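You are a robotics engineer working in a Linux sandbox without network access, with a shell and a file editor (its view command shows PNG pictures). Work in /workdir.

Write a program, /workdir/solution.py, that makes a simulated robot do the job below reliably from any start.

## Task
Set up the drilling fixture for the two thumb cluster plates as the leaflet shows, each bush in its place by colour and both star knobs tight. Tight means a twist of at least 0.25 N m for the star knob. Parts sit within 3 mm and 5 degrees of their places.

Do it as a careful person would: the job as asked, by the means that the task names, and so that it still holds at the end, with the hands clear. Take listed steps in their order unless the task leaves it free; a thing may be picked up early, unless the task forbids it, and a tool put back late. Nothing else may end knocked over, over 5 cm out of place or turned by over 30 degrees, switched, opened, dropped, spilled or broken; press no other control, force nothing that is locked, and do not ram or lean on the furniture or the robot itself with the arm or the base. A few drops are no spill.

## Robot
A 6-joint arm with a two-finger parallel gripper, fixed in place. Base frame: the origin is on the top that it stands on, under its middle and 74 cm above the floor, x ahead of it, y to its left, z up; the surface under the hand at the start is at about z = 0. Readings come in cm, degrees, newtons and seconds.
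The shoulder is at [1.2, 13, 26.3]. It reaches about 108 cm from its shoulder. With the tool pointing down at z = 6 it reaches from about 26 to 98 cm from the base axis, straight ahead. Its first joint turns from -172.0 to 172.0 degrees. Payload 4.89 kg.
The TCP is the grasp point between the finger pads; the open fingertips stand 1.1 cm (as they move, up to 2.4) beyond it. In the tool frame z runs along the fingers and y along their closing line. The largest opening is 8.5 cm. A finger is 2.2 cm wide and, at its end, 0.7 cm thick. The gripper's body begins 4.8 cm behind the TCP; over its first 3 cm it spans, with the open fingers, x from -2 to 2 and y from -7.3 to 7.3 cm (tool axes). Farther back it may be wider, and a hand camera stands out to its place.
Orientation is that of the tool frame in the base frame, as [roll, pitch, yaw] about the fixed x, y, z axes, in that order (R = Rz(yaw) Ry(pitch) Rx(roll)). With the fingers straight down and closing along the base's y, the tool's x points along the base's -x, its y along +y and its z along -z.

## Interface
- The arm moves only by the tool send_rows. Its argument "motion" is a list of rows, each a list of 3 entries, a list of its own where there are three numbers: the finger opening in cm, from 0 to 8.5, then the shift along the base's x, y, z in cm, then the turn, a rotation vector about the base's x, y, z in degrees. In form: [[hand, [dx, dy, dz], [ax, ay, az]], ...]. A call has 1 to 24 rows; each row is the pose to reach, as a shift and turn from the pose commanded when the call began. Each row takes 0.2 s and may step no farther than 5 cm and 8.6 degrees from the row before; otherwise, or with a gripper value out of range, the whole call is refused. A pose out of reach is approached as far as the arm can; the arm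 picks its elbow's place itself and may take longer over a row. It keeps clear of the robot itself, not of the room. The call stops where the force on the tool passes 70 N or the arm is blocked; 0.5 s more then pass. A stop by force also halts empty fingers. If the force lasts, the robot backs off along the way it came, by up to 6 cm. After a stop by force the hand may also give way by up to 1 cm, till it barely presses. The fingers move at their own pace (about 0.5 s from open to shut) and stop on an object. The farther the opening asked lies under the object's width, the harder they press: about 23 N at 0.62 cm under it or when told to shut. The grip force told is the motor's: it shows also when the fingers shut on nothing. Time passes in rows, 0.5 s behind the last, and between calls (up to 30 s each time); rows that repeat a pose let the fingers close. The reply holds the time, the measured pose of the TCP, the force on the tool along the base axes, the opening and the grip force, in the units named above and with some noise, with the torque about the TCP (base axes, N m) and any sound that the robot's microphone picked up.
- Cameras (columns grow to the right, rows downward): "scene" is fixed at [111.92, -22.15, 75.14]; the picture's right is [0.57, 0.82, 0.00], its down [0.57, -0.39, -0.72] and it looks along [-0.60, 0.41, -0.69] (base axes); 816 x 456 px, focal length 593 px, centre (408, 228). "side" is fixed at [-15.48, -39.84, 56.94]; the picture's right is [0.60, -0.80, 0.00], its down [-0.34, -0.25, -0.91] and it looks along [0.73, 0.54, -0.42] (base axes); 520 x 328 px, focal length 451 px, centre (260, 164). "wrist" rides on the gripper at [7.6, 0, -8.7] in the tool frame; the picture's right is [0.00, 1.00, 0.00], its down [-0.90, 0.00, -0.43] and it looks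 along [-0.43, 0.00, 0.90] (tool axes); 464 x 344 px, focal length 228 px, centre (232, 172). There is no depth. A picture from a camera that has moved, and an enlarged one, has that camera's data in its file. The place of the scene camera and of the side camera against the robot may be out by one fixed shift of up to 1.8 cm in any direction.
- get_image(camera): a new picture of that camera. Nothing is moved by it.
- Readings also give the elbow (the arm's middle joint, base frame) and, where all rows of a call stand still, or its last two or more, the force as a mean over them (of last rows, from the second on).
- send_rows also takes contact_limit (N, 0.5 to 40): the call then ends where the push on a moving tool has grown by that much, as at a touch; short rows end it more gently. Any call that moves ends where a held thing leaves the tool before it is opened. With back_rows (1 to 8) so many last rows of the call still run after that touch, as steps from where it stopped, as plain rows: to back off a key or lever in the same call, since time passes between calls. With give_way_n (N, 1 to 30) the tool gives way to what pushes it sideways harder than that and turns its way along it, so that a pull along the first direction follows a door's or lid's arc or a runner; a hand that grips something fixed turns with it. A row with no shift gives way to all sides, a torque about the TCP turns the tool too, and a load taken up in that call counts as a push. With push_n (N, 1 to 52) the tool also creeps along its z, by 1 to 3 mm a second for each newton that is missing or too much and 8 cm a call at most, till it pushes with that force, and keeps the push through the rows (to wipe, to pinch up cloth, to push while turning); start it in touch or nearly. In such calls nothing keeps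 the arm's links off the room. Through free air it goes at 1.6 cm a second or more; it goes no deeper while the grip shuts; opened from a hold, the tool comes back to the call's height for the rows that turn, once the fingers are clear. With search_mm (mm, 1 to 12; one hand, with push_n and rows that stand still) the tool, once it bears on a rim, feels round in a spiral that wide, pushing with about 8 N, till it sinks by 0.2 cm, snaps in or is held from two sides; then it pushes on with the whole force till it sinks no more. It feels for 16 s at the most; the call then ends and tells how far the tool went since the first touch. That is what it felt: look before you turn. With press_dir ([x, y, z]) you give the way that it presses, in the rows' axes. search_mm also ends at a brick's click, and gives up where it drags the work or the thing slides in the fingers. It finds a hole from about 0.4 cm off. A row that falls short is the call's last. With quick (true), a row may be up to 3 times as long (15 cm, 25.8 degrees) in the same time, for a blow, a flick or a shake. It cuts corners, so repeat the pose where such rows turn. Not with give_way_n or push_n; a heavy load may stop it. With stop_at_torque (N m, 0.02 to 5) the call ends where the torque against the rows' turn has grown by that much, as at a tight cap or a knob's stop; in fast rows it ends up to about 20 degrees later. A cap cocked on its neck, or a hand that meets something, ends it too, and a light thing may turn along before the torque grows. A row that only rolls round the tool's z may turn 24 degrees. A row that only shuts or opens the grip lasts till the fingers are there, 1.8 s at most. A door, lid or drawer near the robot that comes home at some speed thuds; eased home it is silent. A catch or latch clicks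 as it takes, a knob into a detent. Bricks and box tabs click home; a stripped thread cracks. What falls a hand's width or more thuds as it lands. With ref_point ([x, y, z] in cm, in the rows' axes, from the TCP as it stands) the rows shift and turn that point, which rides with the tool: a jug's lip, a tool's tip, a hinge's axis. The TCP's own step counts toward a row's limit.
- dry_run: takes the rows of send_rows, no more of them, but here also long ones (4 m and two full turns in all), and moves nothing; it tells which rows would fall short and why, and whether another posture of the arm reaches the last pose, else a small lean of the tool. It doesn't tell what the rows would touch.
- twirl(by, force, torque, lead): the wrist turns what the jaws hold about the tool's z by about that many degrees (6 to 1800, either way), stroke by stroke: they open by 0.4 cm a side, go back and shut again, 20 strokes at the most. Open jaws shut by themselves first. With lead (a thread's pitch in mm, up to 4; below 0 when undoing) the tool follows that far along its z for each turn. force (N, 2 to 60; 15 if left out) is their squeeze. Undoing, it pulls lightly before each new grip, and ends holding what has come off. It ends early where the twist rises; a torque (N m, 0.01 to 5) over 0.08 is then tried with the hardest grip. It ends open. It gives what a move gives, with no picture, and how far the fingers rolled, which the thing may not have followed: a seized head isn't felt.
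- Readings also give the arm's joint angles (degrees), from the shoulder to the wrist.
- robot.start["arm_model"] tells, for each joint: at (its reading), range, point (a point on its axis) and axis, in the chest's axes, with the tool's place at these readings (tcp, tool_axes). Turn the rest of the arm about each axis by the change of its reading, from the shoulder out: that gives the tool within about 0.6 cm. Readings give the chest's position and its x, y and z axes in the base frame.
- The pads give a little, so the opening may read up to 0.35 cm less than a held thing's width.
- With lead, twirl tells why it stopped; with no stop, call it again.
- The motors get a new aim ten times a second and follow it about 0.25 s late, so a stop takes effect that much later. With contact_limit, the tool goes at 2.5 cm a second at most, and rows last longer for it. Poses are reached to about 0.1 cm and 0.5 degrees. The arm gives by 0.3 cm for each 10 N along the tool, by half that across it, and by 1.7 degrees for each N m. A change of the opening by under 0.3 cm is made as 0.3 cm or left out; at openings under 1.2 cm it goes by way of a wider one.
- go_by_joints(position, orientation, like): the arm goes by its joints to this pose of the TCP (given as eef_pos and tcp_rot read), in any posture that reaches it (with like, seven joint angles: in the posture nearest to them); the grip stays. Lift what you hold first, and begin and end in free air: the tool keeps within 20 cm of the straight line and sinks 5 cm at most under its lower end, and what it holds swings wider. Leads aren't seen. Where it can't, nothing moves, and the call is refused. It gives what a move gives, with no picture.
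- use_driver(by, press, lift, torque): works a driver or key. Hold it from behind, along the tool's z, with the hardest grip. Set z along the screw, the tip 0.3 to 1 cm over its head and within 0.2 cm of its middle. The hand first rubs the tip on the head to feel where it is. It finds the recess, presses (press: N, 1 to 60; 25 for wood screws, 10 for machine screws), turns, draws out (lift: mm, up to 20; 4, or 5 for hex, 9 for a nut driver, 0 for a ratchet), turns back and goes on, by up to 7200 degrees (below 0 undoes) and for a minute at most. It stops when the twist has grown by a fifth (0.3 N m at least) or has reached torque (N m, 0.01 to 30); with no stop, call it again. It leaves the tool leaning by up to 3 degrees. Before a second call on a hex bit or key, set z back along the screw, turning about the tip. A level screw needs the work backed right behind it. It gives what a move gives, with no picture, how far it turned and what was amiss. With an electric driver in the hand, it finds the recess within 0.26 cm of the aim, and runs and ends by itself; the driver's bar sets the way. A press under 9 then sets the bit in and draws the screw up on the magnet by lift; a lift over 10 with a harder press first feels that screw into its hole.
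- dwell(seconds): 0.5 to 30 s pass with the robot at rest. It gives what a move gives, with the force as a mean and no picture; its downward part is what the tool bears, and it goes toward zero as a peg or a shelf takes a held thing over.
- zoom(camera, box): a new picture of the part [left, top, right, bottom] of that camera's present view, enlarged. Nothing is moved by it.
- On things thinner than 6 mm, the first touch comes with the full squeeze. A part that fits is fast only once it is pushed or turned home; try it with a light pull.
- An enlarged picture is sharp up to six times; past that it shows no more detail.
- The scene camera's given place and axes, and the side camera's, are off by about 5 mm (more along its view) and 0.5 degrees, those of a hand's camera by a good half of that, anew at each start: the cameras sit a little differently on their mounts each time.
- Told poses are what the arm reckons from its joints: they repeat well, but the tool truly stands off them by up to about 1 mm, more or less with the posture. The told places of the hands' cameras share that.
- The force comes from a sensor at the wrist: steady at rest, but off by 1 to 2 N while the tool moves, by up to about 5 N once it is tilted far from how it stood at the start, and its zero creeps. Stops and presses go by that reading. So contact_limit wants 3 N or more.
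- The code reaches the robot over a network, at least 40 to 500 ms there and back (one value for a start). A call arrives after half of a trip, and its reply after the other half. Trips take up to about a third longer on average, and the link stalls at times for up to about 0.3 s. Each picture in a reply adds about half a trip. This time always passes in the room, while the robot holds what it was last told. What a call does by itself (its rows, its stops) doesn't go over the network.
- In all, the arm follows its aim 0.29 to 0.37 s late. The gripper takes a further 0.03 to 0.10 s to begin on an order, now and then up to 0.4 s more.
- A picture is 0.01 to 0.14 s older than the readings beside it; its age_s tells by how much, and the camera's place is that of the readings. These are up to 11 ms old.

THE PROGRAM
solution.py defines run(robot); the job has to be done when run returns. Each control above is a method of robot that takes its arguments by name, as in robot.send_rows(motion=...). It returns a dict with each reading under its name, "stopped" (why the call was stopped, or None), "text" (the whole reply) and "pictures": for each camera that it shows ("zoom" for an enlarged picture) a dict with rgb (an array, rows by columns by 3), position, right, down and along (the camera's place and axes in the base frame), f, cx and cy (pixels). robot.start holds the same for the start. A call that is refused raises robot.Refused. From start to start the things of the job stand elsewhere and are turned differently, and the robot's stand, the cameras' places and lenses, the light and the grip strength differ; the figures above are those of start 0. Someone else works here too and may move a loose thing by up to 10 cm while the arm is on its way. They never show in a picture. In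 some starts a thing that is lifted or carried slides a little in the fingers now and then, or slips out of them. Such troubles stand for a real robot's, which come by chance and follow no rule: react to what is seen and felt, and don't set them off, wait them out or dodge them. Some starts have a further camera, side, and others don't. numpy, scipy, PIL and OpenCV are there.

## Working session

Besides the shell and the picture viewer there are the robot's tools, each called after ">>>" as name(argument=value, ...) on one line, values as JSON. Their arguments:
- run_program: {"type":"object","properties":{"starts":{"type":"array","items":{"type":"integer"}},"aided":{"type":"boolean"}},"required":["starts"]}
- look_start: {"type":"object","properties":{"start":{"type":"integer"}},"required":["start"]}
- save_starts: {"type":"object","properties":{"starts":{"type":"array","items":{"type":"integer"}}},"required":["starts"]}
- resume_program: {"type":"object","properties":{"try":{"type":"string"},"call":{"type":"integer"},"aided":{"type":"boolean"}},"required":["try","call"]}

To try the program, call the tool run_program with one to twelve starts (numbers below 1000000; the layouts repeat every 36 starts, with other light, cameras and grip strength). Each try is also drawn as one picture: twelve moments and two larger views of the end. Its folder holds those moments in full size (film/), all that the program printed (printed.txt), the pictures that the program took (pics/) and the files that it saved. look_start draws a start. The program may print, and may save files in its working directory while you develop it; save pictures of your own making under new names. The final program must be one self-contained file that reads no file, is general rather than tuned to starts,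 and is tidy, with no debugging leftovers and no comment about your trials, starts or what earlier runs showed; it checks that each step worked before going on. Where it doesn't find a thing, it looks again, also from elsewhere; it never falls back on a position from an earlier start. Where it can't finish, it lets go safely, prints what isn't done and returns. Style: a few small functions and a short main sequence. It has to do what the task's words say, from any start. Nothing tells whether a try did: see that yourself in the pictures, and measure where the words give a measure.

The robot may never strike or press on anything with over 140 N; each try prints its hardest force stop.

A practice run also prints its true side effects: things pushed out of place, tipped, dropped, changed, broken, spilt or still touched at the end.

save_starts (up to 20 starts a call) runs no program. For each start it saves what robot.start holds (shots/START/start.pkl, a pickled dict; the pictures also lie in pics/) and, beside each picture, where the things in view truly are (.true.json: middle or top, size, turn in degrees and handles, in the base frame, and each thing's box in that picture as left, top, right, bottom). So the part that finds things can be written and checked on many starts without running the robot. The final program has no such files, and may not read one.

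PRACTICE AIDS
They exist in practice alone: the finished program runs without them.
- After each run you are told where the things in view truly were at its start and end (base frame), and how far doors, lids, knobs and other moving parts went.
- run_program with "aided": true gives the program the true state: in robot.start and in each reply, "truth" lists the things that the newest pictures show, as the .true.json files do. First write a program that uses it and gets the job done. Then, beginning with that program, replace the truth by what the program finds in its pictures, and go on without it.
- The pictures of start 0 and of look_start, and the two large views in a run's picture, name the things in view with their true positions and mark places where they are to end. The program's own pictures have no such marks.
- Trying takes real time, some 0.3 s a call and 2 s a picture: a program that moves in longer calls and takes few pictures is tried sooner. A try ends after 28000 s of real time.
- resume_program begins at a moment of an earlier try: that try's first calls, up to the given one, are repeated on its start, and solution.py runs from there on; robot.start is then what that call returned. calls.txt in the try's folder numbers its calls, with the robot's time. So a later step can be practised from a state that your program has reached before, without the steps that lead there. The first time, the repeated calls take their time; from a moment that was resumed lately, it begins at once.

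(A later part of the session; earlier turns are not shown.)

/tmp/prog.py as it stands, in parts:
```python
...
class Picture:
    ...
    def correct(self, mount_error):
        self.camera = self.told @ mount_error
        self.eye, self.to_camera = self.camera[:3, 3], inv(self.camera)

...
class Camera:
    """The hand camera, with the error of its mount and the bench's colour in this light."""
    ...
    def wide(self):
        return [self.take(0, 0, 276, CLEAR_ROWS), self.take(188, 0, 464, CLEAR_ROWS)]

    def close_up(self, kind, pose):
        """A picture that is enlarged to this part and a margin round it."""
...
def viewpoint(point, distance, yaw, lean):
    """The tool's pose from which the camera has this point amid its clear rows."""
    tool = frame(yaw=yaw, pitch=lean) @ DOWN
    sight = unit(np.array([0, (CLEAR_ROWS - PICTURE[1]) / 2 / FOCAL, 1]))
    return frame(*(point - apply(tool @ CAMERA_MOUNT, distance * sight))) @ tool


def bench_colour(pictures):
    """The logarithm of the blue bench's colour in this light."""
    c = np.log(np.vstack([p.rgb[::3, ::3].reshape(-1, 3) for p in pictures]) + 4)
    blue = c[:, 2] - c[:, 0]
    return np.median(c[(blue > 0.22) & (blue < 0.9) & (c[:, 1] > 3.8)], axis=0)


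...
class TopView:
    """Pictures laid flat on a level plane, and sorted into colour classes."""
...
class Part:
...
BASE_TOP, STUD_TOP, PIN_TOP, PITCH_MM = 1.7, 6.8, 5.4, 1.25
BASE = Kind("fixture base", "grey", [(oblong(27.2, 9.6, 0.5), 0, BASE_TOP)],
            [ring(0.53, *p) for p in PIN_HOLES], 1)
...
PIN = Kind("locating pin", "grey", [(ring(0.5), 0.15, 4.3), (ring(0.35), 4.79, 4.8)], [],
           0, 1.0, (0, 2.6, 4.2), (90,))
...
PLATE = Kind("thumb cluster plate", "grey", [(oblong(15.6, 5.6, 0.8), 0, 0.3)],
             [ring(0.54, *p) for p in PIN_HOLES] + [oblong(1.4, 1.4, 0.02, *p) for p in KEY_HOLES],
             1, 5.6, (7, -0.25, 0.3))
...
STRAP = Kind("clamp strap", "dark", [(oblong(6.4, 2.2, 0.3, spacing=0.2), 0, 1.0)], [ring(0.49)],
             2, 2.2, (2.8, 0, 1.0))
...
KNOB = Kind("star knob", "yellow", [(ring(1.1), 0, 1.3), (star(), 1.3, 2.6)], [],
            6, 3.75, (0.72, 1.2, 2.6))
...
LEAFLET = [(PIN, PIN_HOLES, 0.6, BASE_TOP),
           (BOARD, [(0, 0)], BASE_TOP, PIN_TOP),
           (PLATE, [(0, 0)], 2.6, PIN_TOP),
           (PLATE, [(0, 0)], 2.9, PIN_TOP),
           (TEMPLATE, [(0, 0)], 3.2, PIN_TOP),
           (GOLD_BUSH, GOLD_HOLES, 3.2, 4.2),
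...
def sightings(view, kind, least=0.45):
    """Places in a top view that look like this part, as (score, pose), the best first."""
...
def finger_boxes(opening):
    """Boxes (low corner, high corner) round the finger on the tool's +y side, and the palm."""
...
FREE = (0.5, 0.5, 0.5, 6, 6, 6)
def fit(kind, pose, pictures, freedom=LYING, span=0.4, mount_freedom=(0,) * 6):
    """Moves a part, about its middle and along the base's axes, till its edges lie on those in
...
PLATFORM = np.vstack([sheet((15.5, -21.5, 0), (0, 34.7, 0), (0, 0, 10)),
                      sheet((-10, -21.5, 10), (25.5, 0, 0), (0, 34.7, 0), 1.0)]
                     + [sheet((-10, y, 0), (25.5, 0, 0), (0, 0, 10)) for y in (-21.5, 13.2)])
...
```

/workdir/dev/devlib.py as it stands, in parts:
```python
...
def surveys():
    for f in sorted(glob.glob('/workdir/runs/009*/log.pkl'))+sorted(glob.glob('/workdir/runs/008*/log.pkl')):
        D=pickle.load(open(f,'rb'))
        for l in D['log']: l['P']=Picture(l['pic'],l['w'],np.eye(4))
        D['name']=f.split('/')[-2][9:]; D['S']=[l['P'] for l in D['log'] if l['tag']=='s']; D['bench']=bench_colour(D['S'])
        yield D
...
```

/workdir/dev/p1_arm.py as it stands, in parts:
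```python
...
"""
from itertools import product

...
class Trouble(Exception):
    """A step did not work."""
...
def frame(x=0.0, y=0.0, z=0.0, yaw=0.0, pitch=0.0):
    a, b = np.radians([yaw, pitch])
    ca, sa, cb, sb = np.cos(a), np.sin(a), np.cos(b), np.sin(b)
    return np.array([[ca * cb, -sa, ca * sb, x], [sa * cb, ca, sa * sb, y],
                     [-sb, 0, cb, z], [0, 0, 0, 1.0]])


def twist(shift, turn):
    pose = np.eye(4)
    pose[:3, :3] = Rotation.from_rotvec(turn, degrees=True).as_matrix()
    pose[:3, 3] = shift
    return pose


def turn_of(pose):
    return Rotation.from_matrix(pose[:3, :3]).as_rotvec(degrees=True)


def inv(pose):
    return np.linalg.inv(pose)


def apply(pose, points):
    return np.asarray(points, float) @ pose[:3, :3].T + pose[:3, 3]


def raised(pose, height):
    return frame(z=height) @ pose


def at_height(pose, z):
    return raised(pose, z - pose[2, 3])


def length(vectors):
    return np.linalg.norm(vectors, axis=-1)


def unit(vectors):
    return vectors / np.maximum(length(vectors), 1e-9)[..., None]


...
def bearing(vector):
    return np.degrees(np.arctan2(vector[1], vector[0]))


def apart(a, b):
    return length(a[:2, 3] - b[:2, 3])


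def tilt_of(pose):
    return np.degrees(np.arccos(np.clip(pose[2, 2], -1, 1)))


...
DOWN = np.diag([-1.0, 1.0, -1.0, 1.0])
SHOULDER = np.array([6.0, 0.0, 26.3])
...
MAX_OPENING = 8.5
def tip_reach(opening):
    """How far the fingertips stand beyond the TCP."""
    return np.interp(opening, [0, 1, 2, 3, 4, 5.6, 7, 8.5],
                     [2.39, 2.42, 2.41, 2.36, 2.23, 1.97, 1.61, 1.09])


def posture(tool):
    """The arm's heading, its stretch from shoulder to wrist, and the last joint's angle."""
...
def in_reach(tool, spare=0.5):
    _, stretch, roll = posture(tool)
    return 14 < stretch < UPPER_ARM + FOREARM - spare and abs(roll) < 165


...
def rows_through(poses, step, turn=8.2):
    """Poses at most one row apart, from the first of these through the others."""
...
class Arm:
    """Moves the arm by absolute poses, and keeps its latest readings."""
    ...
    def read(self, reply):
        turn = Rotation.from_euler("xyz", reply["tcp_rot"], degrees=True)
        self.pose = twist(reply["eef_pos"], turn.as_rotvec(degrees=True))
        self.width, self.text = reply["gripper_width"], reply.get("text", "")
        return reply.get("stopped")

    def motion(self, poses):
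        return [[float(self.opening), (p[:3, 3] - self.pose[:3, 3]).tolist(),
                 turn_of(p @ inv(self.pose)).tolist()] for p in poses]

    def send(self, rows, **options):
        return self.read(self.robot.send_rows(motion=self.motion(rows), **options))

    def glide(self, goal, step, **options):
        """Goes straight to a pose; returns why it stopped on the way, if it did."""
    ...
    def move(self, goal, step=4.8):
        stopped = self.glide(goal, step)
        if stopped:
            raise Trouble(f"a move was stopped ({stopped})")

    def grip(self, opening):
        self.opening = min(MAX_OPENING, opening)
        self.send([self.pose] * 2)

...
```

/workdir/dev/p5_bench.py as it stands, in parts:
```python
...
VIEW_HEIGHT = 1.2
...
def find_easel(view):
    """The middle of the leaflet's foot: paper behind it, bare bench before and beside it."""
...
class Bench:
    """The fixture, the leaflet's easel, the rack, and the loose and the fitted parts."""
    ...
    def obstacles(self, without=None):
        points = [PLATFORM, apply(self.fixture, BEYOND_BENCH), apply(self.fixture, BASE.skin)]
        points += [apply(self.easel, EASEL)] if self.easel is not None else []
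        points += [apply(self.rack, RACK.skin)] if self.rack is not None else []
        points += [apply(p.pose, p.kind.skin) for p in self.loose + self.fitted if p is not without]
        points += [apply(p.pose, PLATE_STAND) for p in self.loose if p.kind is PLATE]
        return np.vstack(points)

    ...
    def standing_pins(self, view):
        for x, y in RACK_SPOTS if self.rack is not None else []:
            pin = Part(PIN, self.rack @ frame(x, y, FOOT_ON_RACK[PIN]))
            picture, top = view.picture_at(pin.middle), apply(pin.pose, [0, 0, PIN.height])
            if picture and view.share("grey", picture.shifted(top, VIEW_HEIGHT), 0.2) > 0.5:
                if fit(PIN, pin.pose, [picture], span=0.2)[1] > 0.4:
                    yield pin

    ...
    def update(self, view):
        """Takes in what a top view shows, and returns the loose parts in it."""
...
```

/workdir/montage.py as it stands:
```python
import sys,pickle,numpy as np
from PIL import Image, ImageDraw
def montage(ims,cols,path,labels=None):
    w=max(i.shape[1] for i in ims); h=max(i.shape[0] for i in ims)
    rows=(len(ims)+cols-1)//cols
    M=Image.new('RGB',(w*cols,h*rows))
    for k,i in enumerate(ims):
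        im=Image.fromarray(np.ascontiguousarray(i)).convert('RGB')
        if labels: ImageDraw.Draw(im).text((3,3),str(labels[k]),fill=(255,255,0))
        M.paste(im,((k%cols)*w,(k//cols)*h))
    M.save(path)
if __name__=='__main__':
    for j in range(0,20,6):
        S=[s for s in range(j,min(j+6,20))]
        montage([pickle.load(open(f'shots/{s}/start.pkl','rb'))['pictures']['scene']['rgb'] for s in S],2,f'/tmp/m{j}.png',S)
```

```bash
cd /workdir/dev; python3 - <<'E'
s=open('p5_bench.py').read()
s=s.replace("""0.2) > 0.5:
                if fit(PIN, pin.pose, [picture], span=0.2)[1] > 0.4:
                    yield pin""","""0.2) > 0.25:
                yield pin""")
open('p5_bench.py','w').write(s)
E
cat > p6_plan.py <<'E'


# ---------------------------------------------------------------- planning

HAND_BOXES = np.array([[(-3.9, 0, -16.0), (3.9, 3.9, -8.5)],          # body
                       [(-5.5, 0, -12.2), (-3.0, 1.9, -7.3)],         # its connector
                       [(3.0, 0, -13.5), (9.9, 2.4, -8.0)],           # camera
                       [(-6.0, 0, -31.0), (6.0, 6.0, -16.0)]])        # wrist
GAPS = (0.6, 0.3)                       # between a pad and the part as the hand comes and goes


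def hand_boxes(opening):
    return np.vstack([finger_boxes(opening), HAND_BOXES])


def clearance(pose, boxes, points, upward=1.0):
    """The least gap from boxes, mirrored in y, to the points and the bench. Gaps along the
    boxes' z count `upward` times."""
    middles, halves = boxes.mean(1), np.ptp(boxes, axis=1) / 2
    lowest = pose[2, 3] + middles @ (pose[2, 0], -abs(pose[2, 1]), pose[2, 2]) - halves @ abs(pose[2, :3])
    x, y, z = apply(inv(pose), points).T[:, None]
    (mx, my, mz), (hx, hy, hz) = middles.T[..., None], halves.T[..., None]
    gaps = np.maximum(np.maximum(abs(x - mx) - hx, abs(abs(y) - my) - hy), (abs(z - mz) - hz) * upward)
    return min(lowest.min() * upward, gaps.min(initial=9.0))


def near(points, pose, radius):
    return points[length(points[:, :2] - pose[:2, 3]) < radius + 0.8 * points[:, 2]]


class Grasp:
    """A pose of the tool in a part's frame, and how poor a hold it gives."""

    def __init__(self, kind, spin, lean, slide, depth):
        half, bottom, top = kind.flank
        tips = frame(yaw=spin) @ frame(slide, 0, (bottom + top) / 2, 0, lean) @ DOWN @ frame(z=depth)
        self.lean, self.tool = lean, tips @ frame(z=-tip_reach(kind.width))
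        along = np.clip(slide + np.linspace(-0.9, 0.9, 7), -half, half)
        flank = [(x, 0, z) for x in along for z in np.linspace(bottom, top, 14)]
        x, _, z = apply(inv(tips) @ frame(yaw=spin), flank).T
        self.hold = np.mean((abs(x) < 1.0) & (z < 0))
        self.cost = abs(lean) / 15 + 0.7 * abs(slide) + 5 * (1 - self.hold) + 0.5 * abs(depth)
        # A thin part is let go this far over its seat, for the fingertips stand out below it.
        self.drop = max(0.0, 0.15 - apply(tips, [(-1.1, 0, 0), (1.1, 0, 0)])[:, 2].min())


@cache
def grasps(kind):
    half, bottom, top = kind.flank
    steepest = 72 if kind.order == 0 else 36
    slides = np.arange(-4, 4.1, 1.0) if half > 5 else (-1, 0, 1) if half > 1 else (-0.45, 0, 0.45)
    options = product((0, 180) if kind.order == 1 else (0,), range(-steepest, steepest + 1, 6),
                      slides, np.arange((top - bottom) / 2 + 0.02, -0.4, -0.12))
    return sorted((g for g in (Grasp(kind, *option) for option in options) if g.hold > 0.33),
                  key=lambda g: g.cost)


def turns(order):
    return [frame(yaw=yaw) for yaw in range(0, 360, 360 // order if order else 15)]


class Access:
    """How the hand gets at a part that has this pose: the tool's pose and the fingers' opening."""

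    def __init__(self, kind, pose, grasp, points):
        self.pose, self.tool, self.cost = pose, pose @ grasp.tool, np.inf
        if abs(self.tool[2, 1]) < 0.1 and in_reach(self.tool) and in_reach(raised(self.tool, 8)):
            shut = clearance(self.tool, finger_boxes(kind.width), points, 2.5)
            for gap in GAPS if shut > 0.2 else ():
                opening = kind.width + 2 * gap
                room = min(shut, clearance(self.tool, hand_boxes(opening), points, 2.5))
                cost = 6 * max(0.0, 0.55 - room) + 2 * (GAPS[0] - gap) + abs(posture(self.tool)[2]) / 300
                if room > 0.2 and cost < self.cost:
                    self.cost, self.opening = cost, opening


def best_access(kind, pose, order, grasp, points):
    return min((Access(kind, pose @ turn, grasp, points) for turn in turns(order)),
               key=lambda access: access.cost)


def plan(arm, bench, part, goal, order, most_lean, ceiling=12.0):
    """The best way to bring a part to a goal whose turn is free by this order of symmetry:
    (cost, grasp, access to take it, access to leave it), or None."""
    kind, best = part.kind, None
    points = bench.obstacles(without=part)
    here, there = near(points, part.pose, 11), near(points, goal, 11)
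    for grasp in grasps(kind):
        if grasp.cost >= ceiling:
            break
        if abs(grasp.lean) > most_lean:
            continue
        take = best_access(kind, part.pose, kind.order, grasp, here)
        if grasp.cost + take.cost >= ceiling:
            continue
        leave = best_access(kind, raised(goal, grasp.drop), order, grasp, there)
        cost = grasp.cost + take.cost + leave.cost
        if cost < ceiling and arm.can_follow(raised(take.tool, 8), take.tool):
            ceiling, best = cost, (cost, grasp, take, leave)
    return best


def free_spot(bench, part):
    """A place on the bare bench, within easy reach, where a part can be set down."""
    bare = cv2.distanceTransform((bench.map.classes["bench"] > 0.5).astype(np.uint8), cv2.DIST_L2, 5)
    spots = bench.map.points(np.argwhere(bare > 6 * bench.map.scale)[::7, ::-1]) * (1, 1, 0)
    for other in bench.loose:
        spots = spots[length(spots - other.middle) > other.kind.radius + 6]
    spots = spots[abs(length(spots - SHOULDER * (1, 1, 0)) - 58) < 16]
    if not len(spots):
        raise Trouble("no free place on the bench")
    cost = length(spots - part.middle) + length(spots - bench.fixture[:3, 3])
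    return frame(*spots[cost.argmin()])


def route(bench, start, goal, opening, load=None):
    """Poses that lead up, across and down to the goal, clear of everything."""
    points, boxes = bench.obstacles(), hand_boxes(opening)

    def is_clear(tool):
        close = near(points, tool, 16)
        if load is not None:
            box = np.array([[(-load.kind.half[0], 0, 0), (*load.kind.half, load.kind.height)]])
            if clearance(tool @ load.pose, box, close) < 0.6:
                return False
        return in_reach(tool, 0.2) and clearance(tool, boxes, close) > 0.8
    for rise in (0, 1.5, 3, 5, 8, 12, 18, 26):
        z = max(start[2, 3], goal[2, 3]) + rise
        first, last = at_height(start, z), at_height(goal, z)
        inward = [pulled_in(bench, tool) for tool in (first, last)]
        for poses in ([first, last], [first, *inward, last]):
            if all(is_clear(tool) for tool in [first, *rows_through(poses, 1.5, 10.0)]):
                return poses + [goal]
    raise Trouble("no clear way")


def pulled_in(bench, tool):
    """The same pose, 10 cm nearer to the fixture's front."""
    way = apply(bench.fixture, (0, -8, tool[2, 3])) - tool[:3, 3]
    return frame(*(unit(way) * min(10.0, length(way)))) @ tool
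E
cat > p7_do.py <<'E'


# ---------------------------------------------------------------- looking

SAFE_HEIGHT = 38.0


def travel(arm, bench, goal, load=None):
    for pose in route(bench, arm.pose, goal, arm.width, load):
        if length(pose[:3, 3] - arm.pose[:3, 3]) > 0.15 or length(turn_of(pose @ inv(arm.pose))) > 0.5:
            arm.move(pose, 4.8 if load is None else 3.5)


def viewpoints(arm, point, distance, yaw=None):
    """Poses in reach from which the camera looks down at a point, the steepest first."""
    outward = bearing(point - SHOULDER) if yaw is None else yaw
    for lean, turn in product((8, 0, 18, -8, -16, 28, -24, -32, -40), (0, -40, 40, -90, 90)):
        tool = viewpoint(point, distance, outward + turn, lean)
        if in_reach(tool, 1.5) and arm.can_follow(tool):
            yield tool


def look_from_high(arm, point, distance, yaw=None):
    """Goes over everything to a view of this point, and takes pictures."""
    for tool in viewpoints(arm, point, distance, yaw):
        tool = at_height(tool, max(tool[2, 3], SAFE_HEIGHT - 6))
        if in_reach(tool, 0.5):
            arm.move(tool)
            return True
    return False


def find_fixture(arm, camera):
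    """Looks for the base where the scene camera is aimed, and then all round there."""
    scene = arm.robot.start["pictures"]["scene"]
    along = np.array(scene["along"])
    aim = scene["position"] - along * scene["position"][2] / along[2]
    around = frame(*aim, bearing(aim - SHOULDER))
    arm.move(at_height(arm.pose, SAFE_HEIGHT))
    arm.move(frame(*(apply(around, (-8, 0, SAFE_HEIGHT)) - arm.pose[:3, 3]) * 0.6) @ arm.pose)
    pictures = []
    for offset in [(0, 0, 0), (-22, 0, 0), (12, 0, 0), (-10, -22, 0), (-10, 15, 0)]:
        if look_from_high(arm, apply(around, offset), 52):
            pictures += camera.wide()
            camera.bench = bench_colour(pictures)
            view = TopView(pictures, camera.bench, raised(around, BASE_TOP), (110, 110), 3)
            for _, spot, _ in sightings(view, BASE, 0.72):
                pose, share = fit(BASE, at_height(spot, 0), pictures, (1, 1, 0.5, 0, 0, 5), 1.0)
                if share > 0.45:
                    ahead = pose[:3, 0] @ (pose[:3, 3] - SHOULDER) > 0
                    return at_height(pose, 0) @ frame(yaw=0 if ahead else 180)
    raise Trouble("the fixture's base was not found")


def survey(arm, bench, shift=0.0):
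    """Looks over the whole work area, and notes the easel and the loose parts."""
    camera, pictures = bench.camera, []
    arm.grip(MAX_OPENING)
    if bench.easel is not None:
        travel(arm, bench, at_height(pulled_in(bench, arm.pose), SAFE_HEIGHT - 6))
    for x in (-24, 2, 27):
        point = apply(bench.fixture, (x + shift / 3, shift, 0))
        if look_from_high(arm, point, 45, bearing(bench.fixture[:, 0])):
            pictures += camera.wide()
    return pictures


def take_stock(bench, pictures):
    colour = bench.camera.bench = bench_colour(pictures)
    bench.map = TopView(pictures, colour, bench.fixture, (90, 76), 3)
    if bench.easel is None:
        bench.easel = find_easel(bench.map)
    if bench.easel is None:
        raise Trouble("the leaflet was not found")
    bench.update(TopView(pictures, colour, raised(bench.fixture, VIEW_HEIGHT), (90, 76), 5))


def calibrate(arm, bench, overview):
    """Measures the base's pose and the error of the camera's mount, from three sides."""
    camera, pictures, seen = bench.camera, [], []
    corners = BASE.hull[::25]
    for x, yaw, lean in ((7, 60, 5), (0, -10, 15), (-7, -80, 5)):
        point = apply(bench.fixture, (x, 0, BASE_TOP))
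        tool = viewpoint(point, 26, bearing(bench.fixture[:, 0]) + yaw, lean)
        travel(arm, bench, tool)
        pair = camera.wide()
        pose, _ = fit(BASE, bench.fixture, pair, (1, 1, 0.5, 0, 0, 5), 1.2)
        pose, share = fit(BASE, pose, pair, (1, 1, 0.5, 0, 0, 5), 0.6)
        pictures += pair
        seen += [(pair[0].told, apply(pair[0].to_camera @ pose, corners))] if share > 0.5 else []

    def misses(x):
        points = apply(bench.fixture @ frame(x[0], x[1], 0, x[2]), corners)
        return np.concatenate([x[3:]] + [(apply(inv(told @ twist(x[3:6], x[6:])), points) - there).ravel()
                                         for told, there in seen])
    x = least_squares(misses, np.zeros(9)).x
    pose, pictures = bench.fixture @ frame(x[0], x[1], 0, x[2]), pictures + overview
    for picture in pictures:
        picture.correct(twist(x[3:6], x[6:]))
    for span in (0.25, 0.12):
        pose, share = fit(BASE, pose, pictures, (1, 1, 0, 0, 0, 3), span, (0.3, 0.3, 0.4, 0.3, 0.3, 0.3))
    if share < 0.6:
        raise Trouble("the fixture's base could not be measured")
    bench.fixture, camera.error = pose, inv(pictures[0].told) @ pictures[0].camera


def look_near(arm, bench, point):
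    """Looks down at a point from nearby, and returns the loose parts around it."""
    for tool in viewpoints(arm, point, 30):
        if clearance(tool, hand_boxes(MAX_OPENING), bench.obstacles()) > 2:
            travel(arm, bench, tool)
            centre = frame(point[0], point[1], VIEW_HEIGHT)
            return bench.update(TopView([bench.camera.ahead()], bench.camera.bench, centre, (36, 36), 6))
    return []


def locate(arm, bench, kind):
    """Yields the loose parts of a kind, each one just seen from nearby."""
    for shift in (None, 0.0, -9.0, 6.0):
        if shift is not None:
            take_stock(bench, survey(arm, bench, shift))
        known = [part.middle for part in bench.loose if part.kind is kind]
        for point in sorted(known, key=lambda p: length(p - bench.fixture[:3, 3])):
            found = [part for part in look_near(arm, bench, point) if part.kind is kind]
            if found:
                yield min(found, key=lambda part: length(part.middle - point))


# ---------------------------------------------------------------- handling

def lower(arm, tool, force, step=0.3):
    """Goes down to a pose or till it touches; returns the height that is still missing."""
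    arm.glide(tool, step, contact_limit=force)
    return arm.pose[2, 3] - tool[2, 3]


def check_hold(arm, kind):
    if abs(arm.width - kind.width + 0.1) > 0.4:
        raise Trouble(f"the {kind.name} is not in the hand")


def pick(arm, bench, part, take):
    """Takes a part and lifts it clear; returns it with its pose in the tool's frame."""
    kind = part.kind
    above = kind.height + 1.0
    arm.opening = min(MAX_OPENING, take.opening + 2.0)
    travel(arm, bench, raised(take.tool, above))
    picture = bench.camera.close_up(kind, take.pose)
    pose, share = fit(kind, take.pose, [picture], (1, 1, 0, 0, 0, 10 * bool(kind.order)), 0.5)
    if share < 0.45:
        raise Trouble(f"the {kind.name} is no longer where it was")
    tool = pose @ inv(take.pose) @ take.tool
    arm.opening = take.opening
    arm.move(raised(tool, above - 0.3))
    if lower(arm, tool, 6, 0.45) > 0.15:
        raise Trouble(f"the fingers met something beside the {kind.name}")
    arm.grip(0.0)
    check_hold(arm, kind)
    held = inv(arm.pose) @ pose
    bench.loose.remove(part)
    arm.move(raised(arm.pose, 2.0), 0.7)
    return Part(kind, held)


def look_in_hand(arm, bench, load):
    """The held part's pose in the tool's frame, as the camera sees it now."""
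    kind = load.kind
    check_hold(arm, kind)
    picture = bench.camera.close_up(kind, arm.pose @ load.pose)
    pose = picture.tool @ load.pose
    level, share = fit(kind, pose, [picture], (0.3, 0.3, 0, 0, 0, 3 * bool(kind.order)), 0.3)
    loose, loose_share = fit(kind, pose, [picture], FREE, 0.8)
    if loose_share > share + 0.12:
        level, share = loose, loose_share
    return inv(picture.tool) @ level if share > 0.45 else load.pose


def seat(arm, bench, load, goal, entry):
    """Lowers a held part over its pin or into its hole."""
    for attempt in range(3):
        load.pose = look_in_hand(arm, bench, load)
        tool = goal @ inv(load.pose)
        above = raised(tool, entry + 0.5 - goal[2, 3])
        arm.move(above)
        arm.move(above)
        missing = lower(arm, raised(tool, -0.1), 8) - 0.1
        if missing > 0.25:
            arm.send([arm.pose] * 3, push_n=10, search_mm=4, press_dir=[0, 0, -1])
            missing = arm.pose[2, 3] - tool[2, 3]
        check_hold(arm, load.kind)
        if missing < 0.25:
            return
        arm.move(raised(arm.pose, above[2, 3] - arm.pose[2, 3] + 0.3), 0.7)
    raise Trouble(f"the {load.kind.name} does not go into its place")


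def let_go(arm, opening, rise=4.0):
    arm.grip(opening)
    arm.move(raised(arm.pose, rise), 1.5)


def tighten(arm, bench, load, goal):
    """Screws a held knob down on its stud till it is tight."""
    load.pose = look_in_hand(arm, bench, load)
    tool = goal @ inv(load.pose)
    above = raised(tool, STUD_TOP + 0.5 - goal[2, 3])
    arm.move(above)
    arm.move(above)
    lower(arm, tool, 5, 0.2)
    for _ in range(6):
        arm.read(arm.robot.twirl(by=1800, force=20, torque=0.4, lead=PITCH_MM))
        if "no stop" not in arm.text:
            return


def is_fitted(bench, kind, goal):
    picture = bench.camera.close_up(kind, goal)
    poses = [goal @ frame(yaw=yaw) for yaw in ((0, 15, 30, 45) if kind is KNOB else (0,))]
    pose, share = max((fit(kind, pose, [picture]) for pose in poses), key=lambda result: result[1])
    return share > 0.4 and apart(pose, goal) < 0.3


def carry(arm, bench, load, goal, entry):
    travel(arm, bench, at_height(goal, entry + 0.8) @ inv(load.pose), load)


def set_aside(arm, bench, part):
    """Sets a part upright on the bench within easy reach, from where it can be taken better."""
    way = plan(arm, bench, part, free_spot(bench, part), 0, 90)
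    if way is None:
        return False
    _, _, take, leave = way
    load = pick(arm, bench, part, take)
    carry(arm, bench, load, leave.pose, 0.7)
    load.pose = look_in_hand(arm, bench, load)
    lower(arm, raised(leave.pose, -0.1) @ inv(load.pose), 4)
    let_go(arm, leave.opening)
    bench.loose.append(Part(part.kind, at_height(leave.pose, 0)))
    return True


def fit_one(arm, bench, kind, goal, entry):
    """One attempt to bring a part of this kind to its place; False if it was only set aside."""
    for part in locate(arm, bench, kind):
        way = plan(arm, bench, part, goal, kind.order if kind is not KNOB else 0,
                   0 if kind is KNOB else 40)
        if way is None:
            if kind is not PIN and set_aside(arm, bench, part):
                return False
            continue
        _, _, take, leave = way
        load = pick(arm, bench, part, take)
        carry(arm, bench, load, leave.pose, entry)
        if kind is KNOB:
            tighten(arm, bench, load, leave.pose)
        else:
            seat(arm, bench, load, leave.pose, entry)
        let_go(arm, leave.opening)
        if not is_fitted(bench, kind, goal):
            raise Trouble(f"the {kind.name} is not seen in its place")
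        bench.fitted.append(Part(kind, goal))
        return True
    raise Trouble(f"no {kind.name} was found that can be taken")
E
cat > p9_main.py <<'E'


# ---------------------------------------------------------------- the job

def prepare(arm):
    """Finds and measures everything on the bench."""
    camera = Camera(arm)
    bench = Bench(camera, find_fixture(arm, camera))
    overview = survey(arm, bench)
    take_stock(bench, overview)
    calibrate(arm, bench, overview)
    bench.easel = None
    take_stock(bench, overview)
    return bench


def do_step(arm, bench, kind, goal, entry):
    for _ in range(6):
        try:
            if fit_one(arm, bench, kind, goal, entry):
                return
        except Trouble as trouble:
            print(f"Trying again: {trouble}.")
            let_go(arm, max(arm.width, kind.width) + 1.0, 5.0)
    raise Trouble(f"the {kind.name} could not be fitted")


def run(robot):
    arm = Arm(robot)
    steps = [(kind, frame(x, y, z), entry) for kind, places, z, entry in LEAFLET for x, y in places]
    try:
        bench = prepare(arm)
        while steps:
            kind, place, entry = steps[0]
            do_step(arm, bench, kind, bench.fixture @ place, entry)
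            steps.pop(0)
        arm.move(raised(arm.pose, 15))
    except (Trouble, robot.Refused) as trouble:
        print(f"Stopped: {trouble}. Not fitted: {', '.join(kind.name for kind, _, _ in steps)}.")
E
sed -i 's/^from itertools import product/from functools import cache\nfrom itertools import product/' p1_arm.py
cat > dbg.py <<'E'


# ================================================================ DEV ONLY
import pickle as _pk, time as _tm, traceback as _tb
np.set_printoptions(precision=2, suppress=True, linewidth=200)
_L = []; _F = []; _S = {}
def _log(*a):
    _L.append("%6.1f c%-4d " % (_S.get('t', 0), _S.get('n', 0)) + " ".join(str(x) for x in a))
def _fx(p):
    b = _S.get('bench')
    return (inv(b.fixture) @ p)[:3, 3] if b else p[:3, 3]
class _Robot:
    def __init__(s, r): s._r = r; s.start = r.start; s.Refused = r.Refused
    def __getattr__(s, name):
        f = getattr(s._r, name)
        def g(**k):
            rep = f(**k); _S['n'] = _S.get('n', 0) + 1
            if 'time_s' in rep: _S['t'] = rep['time_s']
            extra = {a: b for a, b in k.items() if a not in ('motion', 'camera', 'box')}
            if name == 'dry_run':
                if 'fall short' in rep['text']: _S['dry'] = _S.get('dry', 0) + 1; _S['drytext'] = rep['text']
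            elif name != 'zoom' and (rep.get('stopped') or name != 'send_rows' or 'search_mm' in k or 'push_n' in k or 'out of reach' in rep['text'] or 'sound' in rep['text'] or 'heard' in rep['text']):
                t = rep['text']; _log('   ', name, extra, '|', t[:t.find('time_s')][:330].replace('\n', ' '), _fx(frame(*rep['eef_pos'])), np.array(rep['wrist_force']), 'w', rep['gripper_width'], [(a, b) for a, b in rep.items() if 'sound' in a or 'hear' in a])
            return rep
        return g
def _wrap(name, after):
    f = globals()[name]
    def g(*a, **k):
        t = _tm.process_time()
        r = f(*a, **k); after(r, a, _tm.process_time() - t); return r
    globals()[name] = g
import sys as _sys
def _fit(r, a, dt):
    who = _sys._getframe(2).f_code.co_name
    if who == '<genexpr>': who = _sys._getframe(3).f_code.co_name
    if who in ('identify', '<listcomp>', 'find_rack'): return
    d = r[0] @ inv(a[1]); m = apply(a[1], a[0].middle)
    _log('    fit', who, a[0].name, 'share %.2f' % r[1], 'd', apply(d, m) - m, 'rot', turn_of(d))
    _F.append(dict(who=who, n=_S['n'], kind=a[0].name, guess=a[1], pose=r[0], share=r[1],
                   pics=[dict(jpg=cv2.imencode('.png', p.rgb.astype(np.uint8))[1], focal=p.focal, centre=p.centre, told=p.told, camera=p.camera, opening=p.opening) for p in a[2][:1]]))
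_wrap('fit', _fit)
_wrap('plan', lambda r, a, dt: _log('  plan', a[2].kind.name, _fx(a[2].pose), 'tilt %.0f' % tilt_of(a[2].pose), 'cpu %.1f dry %d' % (dt, _S.pop('dry', 0)), None if r is None else 'cost %.1f lean %d hold %.2f drop %.2f tool %s take %.1f/%.2f leave %.1f/%.2f' % (r[0], r[1].lean, r[1].hold, r[1].drop, r[1].tool[:3, 3], r[2].cost, r[2].opening, r[3].cost, r[3].opening)))
_wrap('lower', lambda r, a, dt: _log('    lower missing %.2f' % r, 'w %.2f' % a[0].width))
_wrap('look_near', lambda r, a, dt: _log('  near', [(p.kind.name, _fx(p.pose).round(1).tolist()) for p in r]))
_wrap('take_stock', lambda r, a, dt: (_S.update(bench=a[0]), _log('stock', len(a[0].loose), [(p.kind.name, _fx(p.pose).round(1).tolist()) for p in a[0].loose], 'easel', _fx(a[0].easel))))
_wrap('calibrate', lambda r, a, dt: _log('cal', a[1].fixture[:3, 3], bearing(a[1].fixture[:, 0]).round(2), a[1].camera.error[:3, 3], turn_of(a[1].camera.error)))
_wrap('fit_one', lambda r, a, dt: _log('DONE' if r else 'ASIDE', a[2].name))
_print = print
def print(*a):
    _log('PRINT', *a); _print(*a)
_run = run
def run(robot):
    try:
        _run(_Robot(robot))
    except Exception:
        _log(_tb.format_exc()); _print(_tb.format_exc()[-900:])
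    finally:
        open('log.txt', 'w').write("\n".join(_L) + "\n")
        b = _S.get('bench')
        _pk.dump(dict(fits=_F, fixture=b.fixture if b else None), open('fits.pkl', 'wb'))
        _print('t=%.0f' % _S.get('t', 0))
E
cat > mk.sh <<'E'
#!/bin/bash
cd /workdir/dev
cat p[0-9]_*.py > /tmp/final.py
if [ "$1" = final ]; then cp /tmp/final.py ../solution.py; else cat /tmp/final.py dbg.py $2 > ../solution.py; fi
python3 -c "import ast;ast.parse(open('/workdir/solution.py').read())"; wc -l /tmp/final.py; python3 --version
E
chmod +x mk.sh; ./mk.sh
cat > c17.py <<'E'
from devlib import *
import time
E=pickle.load(open('cal.pkl','rb'))
class A:
    def can_follow(s,*a): return True
for D in surveys():
    T,M=E[D['name']]
    for l in D['log']: l['P'].correct(M)
    B=Bench(type('C',(),{})(),T); take_stock(B,D['S']); out=[]
    for kind,places,z,entry in LEAFLET:
        for x,y in places:
            part=[p for p in B.loose if p.kind is kind][0]; goal=T@frame(x,y,z); t=time.time()
            w=plan(A(),B,part,goal,kind.order if kind is not KNOB else 0,0 if kind is KNOB else 40); tag=''
            if w is None: w=plan(A(),B,part,free_spot(B,part),0,90); tag='R'
            B.loose.remove(part)
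            if w:
                c,g,ta,le=w
                try: r=route(B,raised(ta.tool,2),raised(le.tool,(entry if not tag else .7)+.8-le.pose[2,3]),kind.width,Part(kind,inv(g.tool))); r='' if len(r)==3 and r[0][2,3]-r[-1][2,3]<3.1 else f'route{len(r)}:{r[0][2,3]-r[-1][2,3]:.0f}'
                except Trouble: r='NOROUTE'
                out.append(f"{kind.name[:3]}{tag} {c:.1f} l{g.lean} h{g.hold:.2f}"+(f' t{ta.cost:.1f}' if ta.cost>.6 else '')+(f' p{le.cost:.1f}' if le.cost>.6 else '')+(' %.0fs'%(time.time()-t) if time.time()-t>2 else '')+r)
            else: out.append(kind.name+' NONE')
            B.fitted.append(Part(kind,goal))
    print(D['name'],' | '.join(out))
E
python3 c17.py
```

```text
1208 /tmp/final.py
Python 3.13.15
10 loc 0.4 l0 h1.00route5:3 | loc 0.4 l0 h1.00route5:2 | bac 2.1 l0 h0.71route5:0 | thu 2.4 l6 h0.96 p1.5route5:0 | thu 1.4 l0 h1.00 p1.1 | dri 2.0 l0 h0.79 t0.8 | gol 2.3 l0 h0.57 | gol 2.2 l0 h0.57route5:0 | bla 2.2 l0 h0.57route5:2 | bla 2.6 l0 h0.64 p0.7route5:0 | cla 1.7 l0 h0.79 | cla 1.3 l0 h0.79 | cla 1.2 l0 h1.00 p1.1 | cla 1.2 l0 h1.00 p1.1 | sta 0.4 l0 h1.00 | sta 0.4 l0 h1.00
13 loc 0.4 l0 h1.00route5:3 | loc 0.4 l0 h1.00route5:2 | bac 2.0 l0 h0.71 | thu 2.1 l0 h1.00 p1.1 | thu 1.4 l0 h1.00 p1.1 | dri 1.4 l0 h0.79 | gol 2.3 l0 h0.57route5:0 | gol 2.2 l0 h0.57route5:0 | bla 2.2 l0 h0.57 | bla 2.6 l0 h0.64 p0.7 | cla 1.4 l0 h0.79 | cla 1.5 l0 h0.79 | cla 1.2 l0 h1.00 p1.1 | cla 1.2 l0 h1.00 p1.1 | sta 0.5 l0 h1.00 | sta 0.5 l0 h1.00
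16 loc 0.4 l0 h1.00route5:3 | loc 0.4 l0 h1.00route5:2 | bac 1.7 l0 h0.71 | thu 2.9 l12 h0.92 p1.4route5:0 | thu 1.4 l0 h1.00 p1.1route5:0 | dri 2.0 l0 h0.79 t0.7 | gol 2.3 l0 h0.57 | gol 2.2 l0 h0.57route5:0 | bla 2.2 l0 h0.57 | bla 2.6 l0 h0.64 p0.7 2s | cla 1.4 l0 h0.79 | clamp strap NONE | cla 1.2 l0 h1.00 p1.1 | cla 1.3 l0 h1.00 p1.1 | sta 0.4 l0 h1.00 | sta 0.4 l0 h1.00
17 loc 0.4 l0 h1.00route5:3 | loc 0.5 l0 h1.00route5:2 | bac 1.6 l0 h0.71route5:0 | thu 1.3 l0 h1.00 p1.1route5:0 | thu 1.4 l0 h1.00 p1.1 | dri 1.3 l0 h0.79 | gol 2.5 l0 h0.57 | gol 2.4 l0 h0.57 | black bush NONE | bla 2.6 l0 h0.64 p0.7 3s | cla 1.3 l0 h0.79 | cla 1.2 l0 h0.79 | cla 1.2 l0 h1.00 p1.1 | cla 1.3 l0 h1.00 p1.1 | staR 1.4 l-12 h0.96 | staR 1.6 l6 h0.97 t0.6
4 loc 0.4 l0 h1.00route3:3 | loc 0.4 l0 h1.00route5:3 | bac 2.0 l0 h0.71route5:0 | thu 1.3 l0 h1.00 p1.1 | thu 1.2 l0 h1.00 p1.1 | dri 2.7 l0 h0.79 | gol 2.2 l0 h0.57 | gol 2.2 l0 h0.57route5:0 | bla 2.2 l0 h0.57 | bla 2.6 l0 h0.64 p0.7route5:0 | cla 1.5 l0 h0.79 | cla 3.4 l-12 h0.54 | cla 1.2 l0 h1.00 p1.1 | cla 1.2 l0 h1.00 p1.1 | sta 0.4 l0 h1.00 | sta 0.4 l0 h1.00
5 loc 0.4 l0 h1.00route5:2 | loc 0.4 l0 h1.00route5:2 | bac 2.1 l0 h0.71 | thu 1.2 l0 h1.00 p1.1 | thu 1.3 l0 h1.00 p1.1route5:0 | dri 3.3 l0 h0.79 t0.7 | gol 2.2 l0 h0.57route5:0 | gol 2.2 l0 h0.57route5:0 | bla 3.3 l-6 h0.50 2s | bla 2.7 l0 h0.64 p0.7 2sroute5:0 | cla 1.4 l0 h0.79 | cla 1.3 l0 h0.79 | cla 1.2 l0 h1.00 p1.1 | cla 1.2 l0 h1.00 p1.1 | sta 0.5 l0 h1.00 | staR 1.5 l-12 h0.96route3:6
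6 loc 0.4 l0 h1.00route5:3 | loc 0.4 l0 h1.00route5:2 | bac 1.7 l0 h0.71 | thu 1.3 l0 h1.00 p1.1route5:0 | thu 1.3 l0 h1.00 p1.1 | dri 1.3 l0 h0.79 | gol 2.3 l0 h0.57 | gol 2.2 l0 h0.57route5:0 | bla 2.2 l0 h0.57 | bla 2.6 l0 h0.64 p0.7 2s | cla 1.5 l0 h0.79 | cla 1.5 l0 h0.79 | cla 1.2 l0 h1.00 p1.1 | cla 1.2 l0 h1.00 p1.1 | staR 1.4 l-12 h0.96 | staR 2.3 l-24 h0.94
8 loc 0.4 l0 h1.00route5:3 | loc 0.4 l0 h1.00route5:2 | bacR 1.6 l0 h0.71 | thu 2.4 l6 h0.96 p1.5route5:0 | thu 3.2 l12 h0.92 p1.7 | driR 1.2 l0 h0.79 | gol 2.2 l0 h0.57 | gol 2.2 l0 h0.57route5:0 | bla 2.2 l0 h0.57route5:2 | bla 2.9 l0 h0.64 p0.7 2s | cla 1.5 l0 h0.79 | cla 1.5 l0 h0.79 | cla 1.2 l0 h1.00 p1.1 | cla 1.2 l0 h1.00 p1.1 | sta 0.4 l0 h1.00 | sta 0.4 l0 h1.00
12 loc 0.4 l0 h1.00route5:3 | loc 0.4 l0 h1.00route5:2 | bac 1.7 l0 h0.71 | thu 2.9 l12 h0.92 p1.4 | thumb cluster plate NONE | dri 1.4 l0 h0.79 | gol 2.3 l0 h0.57 | gol 2.2 l0 h0.57route5:0 | bla 2.2 l0 h0.57 | bla 2.6 l0 h0.64 p0.7 | cla 1.3 l0 h0.79 | cla 1.8 l0 h0.79 | cla 1.2 l0 h1.00 p1.1 | cla 1.2 l0 h1.00 p1.1 | sta 0.4 l0 h1.00 | sta 0.4 l0 h1.00
14 loc 0.4 l0 h1.00route5:3 | loc 0.4 l0 h1.00route5:2 | bac 1.6 l0 h0.71 | thu 1.3 l0 h1.00 p1.1 | thu 1.2 l0 h1.00 p1.1 | dri 1.3 l0 h0.79 | gol 2.3 l0 h0.57 | gol 2.2 l0 h0.57route5:0 | bla 2.2 l0 h0.57 | black bush NONE | cla 3.4 l12 h0.54 | cla 1.4 l0 h0.79 | cla 1.2 l0 h1.00 p1.1 | cla 1.2 l0 h1.00 p1.1 | sta 0.5 l0 h1.00 | sta 0.4 l0 h1.00
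2 loc 0.4 l0 h1.00 | loc 0.4 l0 h1.00route5:3 | bac 1.6 l0 h0.71 | thu 1.3 l0 h1.00 p1.1 | thu 6.7 l24 h0.82 t0.9 p1.8 | dri 1.2 l0 h0.79 | gol 2.2 l0 h0.57route5:0 | gol 2.2 l0 h0.57route5:0 | bla 2.2 l0 h0.57route5:2 | bla 2.6 l0 h0.64 p0.7 2sroute5:0 | cla 1.2 l0 h0.79 | cla 1.4 l0 h0.79 | cla 1.2 l0 h1.00 p1.1 | cla 1.2 l0 h1.00 p1.1 | sta 0.4 l0 h1.00 | sta 0.6 l0 h1.00
```

```bash
cd /workdir/dev; python3 - <<'E'
s=open('p6_plan.py').read()
old=s[s.index("    for rise in (0, 1.5"):s.index('    raise Trouble("no clear way")')]
new='''    options = product((0, 1.5, 3, 5, 8, 12, 18, 26), (False, True))
    for rise, detour in sorted(options, key=lambda option: option[0] + 7 * option[1]):
        ends = [at_height(tool, max(start[2, 3], goal[2, 3]) + rise) for tool in (start, goal)]
        poses = [ends[0], *(pulled_in(bench, tool) for tool in ends if detour), ends[1]]
        if all(is_clear(tool) for tool in [poses[0], *rows_through(poses, 1.5, 9.0)]):
            return poses + [goal]
'''
s=s.replace(old,new).replace("box, close) < 0.6","box, close) < 1.0").replace("boxes, close) > 0.8","boxes, close) > 1.0")
open('p6_plan.py','w').write(s)
s=open('p1_arm.py').read()
s=s.replace("abs(roll) < 165","abs(roll) < 170")
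open('p1_arm.py','w').write(s)
E
cat > e4.py <<'E'

def run(robot):
    import pickle
    arm=Arm(robot); out=[]
    print([ (j['range']) for j in robot.start['arm_model']['joints']] if 'joints' in robot.start['arm_model'] else robot.start['arm_model'].keys())
    arm.move(at_height(arm.pose,38)); arm.move(frame(45,0,38)@DOWN)
    arm.move(frame(40,-5,20,0)@DOWN)
    rng=np.random.default_rng(int(robot.start['eef_pos'][0]*100))
    for i in range(260):
        b=rng.uniform(-75,55); r=rng.uniform(17,32)
        T=frame(6+r*np.cos(np.radians(b)),r*np.sin(np.radians(b)),rng.choice([3.2,11]),rng.uniform(-180,180),rng.uniform(-36,36))@DOWN
        if abs(posture(T)[2])>168 or posture(T)[1]>26: continue
        if clearance(T,hand_boxes(6.8),PLATFORM)<.5: continue
        via=frame(6+36*np.cos(np.radians(b)),36*np.sin(np.radians(b)),20)@frame(*-T[:3,3])@T
        rows=rows_through([arm.pose,via,raised(T,8),T],60.,90.)
        t=robot.dry_run(motion=arm.motion(rows))['text']
        out.append((T,len(rows),t))
    pickle.dump(out,open('dry.pkl','wb'))
E
cat p[0-8]_*.py e4.py > ../solution.py
cat > c18.py <<'E'
from devlib import *
E=pickle.load(open('cal.pkl','rb'))
for D in surveys():
    if D['name'] not in ('16','14','17','12','2'): continue
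    T,M=E[D['name']]
    for l in D['log']: l['P'].correct(M)
    B=Bench(type('C',(),{})(),T); take_stock(B,D['S'])
    print(D['name'],(inv(T)@B.easel)[:2,3],inv(T)[:2,3])
    for p in B.loose:
        if p.kind is PLATE and D['name'] in('12','2') or tilt_of(p.pose)>5 or (p.kind is STRAP and D['name']=='16'):
            print('  ',p.kind.name,p.middle,length(p.middle[:2]-[6,0]).round(1),apply(inv(T),p.middle),bearing((inv(T)@p.pose)[:,0]).round(),'world yaw',bearing(p.pose[:,0]).round(),'bearing',bearing(p.middle-SHOULDER).round())
E
python3 c18.py
```

```text
16 [ 1.83 16.83] [-55.14 -28.29]
   clamp strap [ 51.33 -24.32   0.5 ] 51.4 [-1.58 -9.39  0.5 ] 53.0 world yaw 9.0 bearing -28.0
   clamp strap [ 99.3  -23.59   0.5 ] 96.2 [31.95 24.91  0.5 ] 159.0 world yaw 114.0 bearing -14.0
17 [ 1.5 19.5] [-60.24 -22.73]
   black bush [95.51 20.68  0.88] 91.9 [35.54 -3.35  0.88] -1.0 world yaw 0.0 bearing 13.0
12 [ 2.17 18.5 ] [-35.07 -28.45]
   thumb cluster plate [ 30.15 -10.13   1.55] 26.2 [-24.91   1.69   1.55] -12.0 world yaw -102.0 bearing -23.0
   thumb cluster plate [21.18 -8.07  1.55] 17.2 [-26.98  -7.28   1.55] -14.0 world yaw -104.0 bearing -28.0
14 [-5.5 19.5] [-55.14 -18.05]
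   black bush [90.54 15.63  0.88] 86.0 [35.53 -3.21  0.88] -5.0 world yaw -5.0 bearing 10.0
2 [ 3.5  18.83] [-45.21 -17.87]
   thumb cluster plate [ 30.57 -17.72   1.55] 30.3 [-27.07  12.45   1.55] 9.0 world yaw -81.0 bearing -36.0
   thumb cluster plate [ 21.48 -19.06   1.55] 24.6 [-25.86   3.34   1.55] 6.0 world yaw -83.0 bearing -51.0
```

>>> run_program(starts=[12,2,0])

```text
start 12: the program ran to its end; ended at 47 s after 187 calls; force stops 0; side effects: none; picture: runs/010_start12/film.png
truly, at the start (base frame, cm): backing board middle [40.4, -25.6, 0.5], turned -90.0 degrees; thumb cluster plate middle [21.2, -8.0, 1.6], turned -104.0 degrees; thumb cluster plate middle [30.1, -10.1, 1.6], turned -102.0 degrees; drill template middle [39.9, -45.3, 0.5], turned -98.0 degrees; wide drill bush middle [9.1, -55.6, 1.0], turned 157.0 degrees; narrow drill bush middle [10.1, -44.7, 1.0], turned -80.0 degrees; narrow drill bush middle [9.1, -63.2, 1.0], turned 149.0 degrees; wide drill bush middle [16.1, -65.9, 1.0], turned -150.0 degrees; locating pin middle [29.7, -55.0, 3.0], turned -90.0 degrees; clamp strap middle [39.2, -63.6, 0.5], turned 111.0 degrees; clamp washer middle [29.7, -63.0, 2.2], turned -90.0 degrees; locating pin middle [29.7, -59.0, 3.0], turned -90.0 degrees; clamp strap middle [54.1, -64.8, 0.5], turned 88.0 degrees; clamp washer middle [29.7, -67.0, 2.2], turned -90.0 degrees; star knob middle [34.0, -73.3, 1.3], turned -13.0 degrees; star knob middle [46.6, -69.1, 1.3], turned -127.0 degrees
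truly, at the end (base frame, cm): backing board middle [40.4, -25.6, 0.5], turned -90.0 degrees; thumb cluster plate middle [21.2, -8.0, 1.6], turned -104.0 degrees; thumb cluster plate middle [30.1, -10.1, 1.6], turned -102.0 degrees; drill template middle [39.9, -45.3, 0.5], turned -98.0 degrees; wide drill bush middle [9.1, -55.6, 1.0], turned 157.0 degrees; narrow drill bush middle [10.1, -44.7, 1.0], turned -80.0 degrees; narrow drill bush middle [9.1, -63.2, 1.0], turned 149.0 degrees; wide drill bush middle [16.1, -65.9, 1.0], turned -150.0 degrees; locating pin middle [29.7, -55.0, 3.0], turned -90.0 degrees; clamp strap middle [39.2, -63.6, 0.5], turned 111.0 degrees; clamp washer middle [29.7, -63.0, 2.2], turned -90.0 degrees; locating pin middle [29.7, -59.0, 3.0], turned -90.0 degrees; clamp strap middle [54.1, -64.8, 0.5], turned 88.0 degrees; clamp washer middle [29.7, -67.0, 2.2], turned -90.0 degrees; star knob middle [34.0, -73.3, 1.3], turned -13.0 degrees; star knob middle [46.6, -69.1, 1.3], turned -127.0 degrees
dict_keys(['at', 'range', 'point', 'axis', 'slides', 'tcp', 'tool_axes'])

start 2: the program ran to its end; ended at 21 s after 185 calls; force stops 0; side effects: none; picture: runs/010_start2/film.png
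truly, at the start (base frame, cm): backing board middle [30.6, -36.8, 0.5], turned -82.0 degrees; thumb cluster plate middle [21.5, -19.2, 1.6], turned -84.0 degrees; thumb cluster plate middle [30.7, -17.9, 1.6], turned -81.0 degrees; drill template middle [29.9, -56.6, 0.5], turned -86.0 degrees; wide drill bush middle [16.6, -66.6, 1.6], turned -90.0 degrees; narrow drill bush middle [9.6, -65.7, 1.0], turned 99.0 degrees; narrow drill bush middle [8.9, -76.5, 1.0], turned -158.0 degrees; wide drill bush middle [-1.7, -67.1, 1.0], turned 25.0 degrees; locating pin middle [21.0, -62.6, 3.0], turned -90.0 degrees; clamp strap middle [27.2, -71.9, 0.5], turned -87.0 degrees; clamp washer middle [21.0, -70.6, 2.2], turned -90.0 degrees; locating pin middle [21.0, -66.6, 3.0], turned -90.0 degrees; clamp strap middle [1.9, -76.7, 0.5], turned -166.0 degrees; clamp washer middle [21.0, -74.6, 2.2], turned -90.0 degrees; star knob middle [25.4, -80.7, 1.3], turned -85.0 degrees; star knob middle [40.7, -75.4, 1.3], turned -99.0 degrees
truly, at the end (base frame, cm): backing board middle [30.6, -36.8, 0.5], turned -82.0 degrees; thumb cluster plate middle [21.5, -19.2, 1.6], turned -84.0 degrees; thumb cluster plate middle [30.7, -17.9, 1.6], turned -81.0 degrees; drill template middle [29.9, -56.6, 0.5], turned -86.0 degrees; wide drill bush middle [16.6, -66.6, 1.6], turned -90.0 degrees; narrow drill bush middle [9.6, -65.7, 1.0], turned 99.0 degrees; narrow drill bush middle [8.9, -76.5, 1.0], turned -158.0 degrees; wide drill bush middle [-1.7, -67.1, 1.0], turned 25.0 degrees; locating pin middle [21.0, -62.6, 3.0], turned -90.0 degrees; clamp strap middle [27.2, -71.9, 0.5], turned -87.0 degrees; clamp washer middle [21.0, -70.6, 2.2], turned -90.0 degrees; locating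 pin middle [21.0, -66.6, 3.0], turned -90.0 degrees; clamp strap middle [1.9, -76.7, 0.5], turned -166.0 degrees; clamp washer middle [21.0, -74.6, 2.2], turned -90.0 degrees; star knob middle [25.4, -80.7, 1.3], turned -85.0 degrees; star knob middle [40.7, -75.4, 1.3], turned -99.0 degrees
dict_keys(['at', 'range', 'point', 'axis', 'slides', 'tcp', 'tool_axes'])

start 0: the program ran to its end; ended at 16 s after 175 calls; force stops 0; side effects: none; picture: runs/010_start0/film.png
truly, at the start (base frame, cm): backing board middle [48.5, 28.8, 0.5], turned 2.0 degrees; thumb cluster plate middle [22.6, 12.0, 1.6], turned 16.0 degrees; thumb cluster plate middle [19.9, 20.8, 1.6], turned 18.0 degrees; drill template middle [66.2, 29.6, 0.5], turned 177.0 degrees; wide drill bush middle [69.0, 4.9, 1.0], turned -164.0 degrees; narrow drill bush middle [66.1, 17.5, 1.0], turned 165.0 degrees; narrow drill bush middle [82.5, 27.7, 1.0], turned 157.0 degrees; wide drill bush middle [80.9, 6.8, 1.0], turned -9.0 degrees; locating pin middle [71.8, 20.5, 3.0], turned -1.0 degrees; clamp strap middle [47.8, 8.2, 0.5], turned 151.0 degrees; clamp washer middle [79.8, 20.3, 2.2], turned -1.0 degrees; locating pin middle [75.8, 20.4, 3.0], turned -1.0 degrees; clamp strap middle [69.2, 10.5, 0.5], turned -176.0 degrees; clamp washer middle [83.8, 20.2, 2.2], turned -1.0 degrees; star knob middle [75.5, 39.0, 1.3], turned 83.0 degrees; star knob middle [79.5, 47.3, 1.3], turned 12.0 degrees
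truly, at the end (base frame, cm): backing board middle [48.5, 28.8, 0.5], turned 2.0 degrees; thumb cluster plate middle [22.6, 12.0, 1.6], turned 16.0 degrees; thumb cluster plate middle [19.9, 20.8, 1.6], turned 18.0 degrees; drill template middle [66.2, 29.6, 0.5], turned 177.0 degrees; wide drill bush middle [69.0, 4.9, 1.0], turned -164.0 degrees; narrow drill bush middle [66.1, 17.5, 1.0], turned 165.0 degrees; narrow drill bush middle [82.5, 27.7, 1.0], turned 157.0 degrees; wide drill bush middle [80.9, 6.8, 1.0], turned -9.0 degrees; locating pin middle [71.8, 20.5, 3.0], turned -1.0 degrees; clamp strap middle [47.8, 8.2, 0.5], turned 151.0 degrees; clamp washer middle [79.8, 20.3, 2.2], turned -1.0 degrees; locating pin middle [75.8, 20.4, 3.0], turned -1.0 degrees; clamp strap middle [69.2, 10.5, 0.5], turned -176.0 degrees; clamp washer middle [83.8, 20.2, 2.2], turned -1.0 degrees; star knob middle [75.5, 39.0, 1.3], turned 83.0 degrees; star knob middle [79.5, 47.3, 1.3], turned 12.0 degrees
dict_keys(['at', 'range', 'point', 'axis', 'slides', 'tcp', 'tool_axes'])
```

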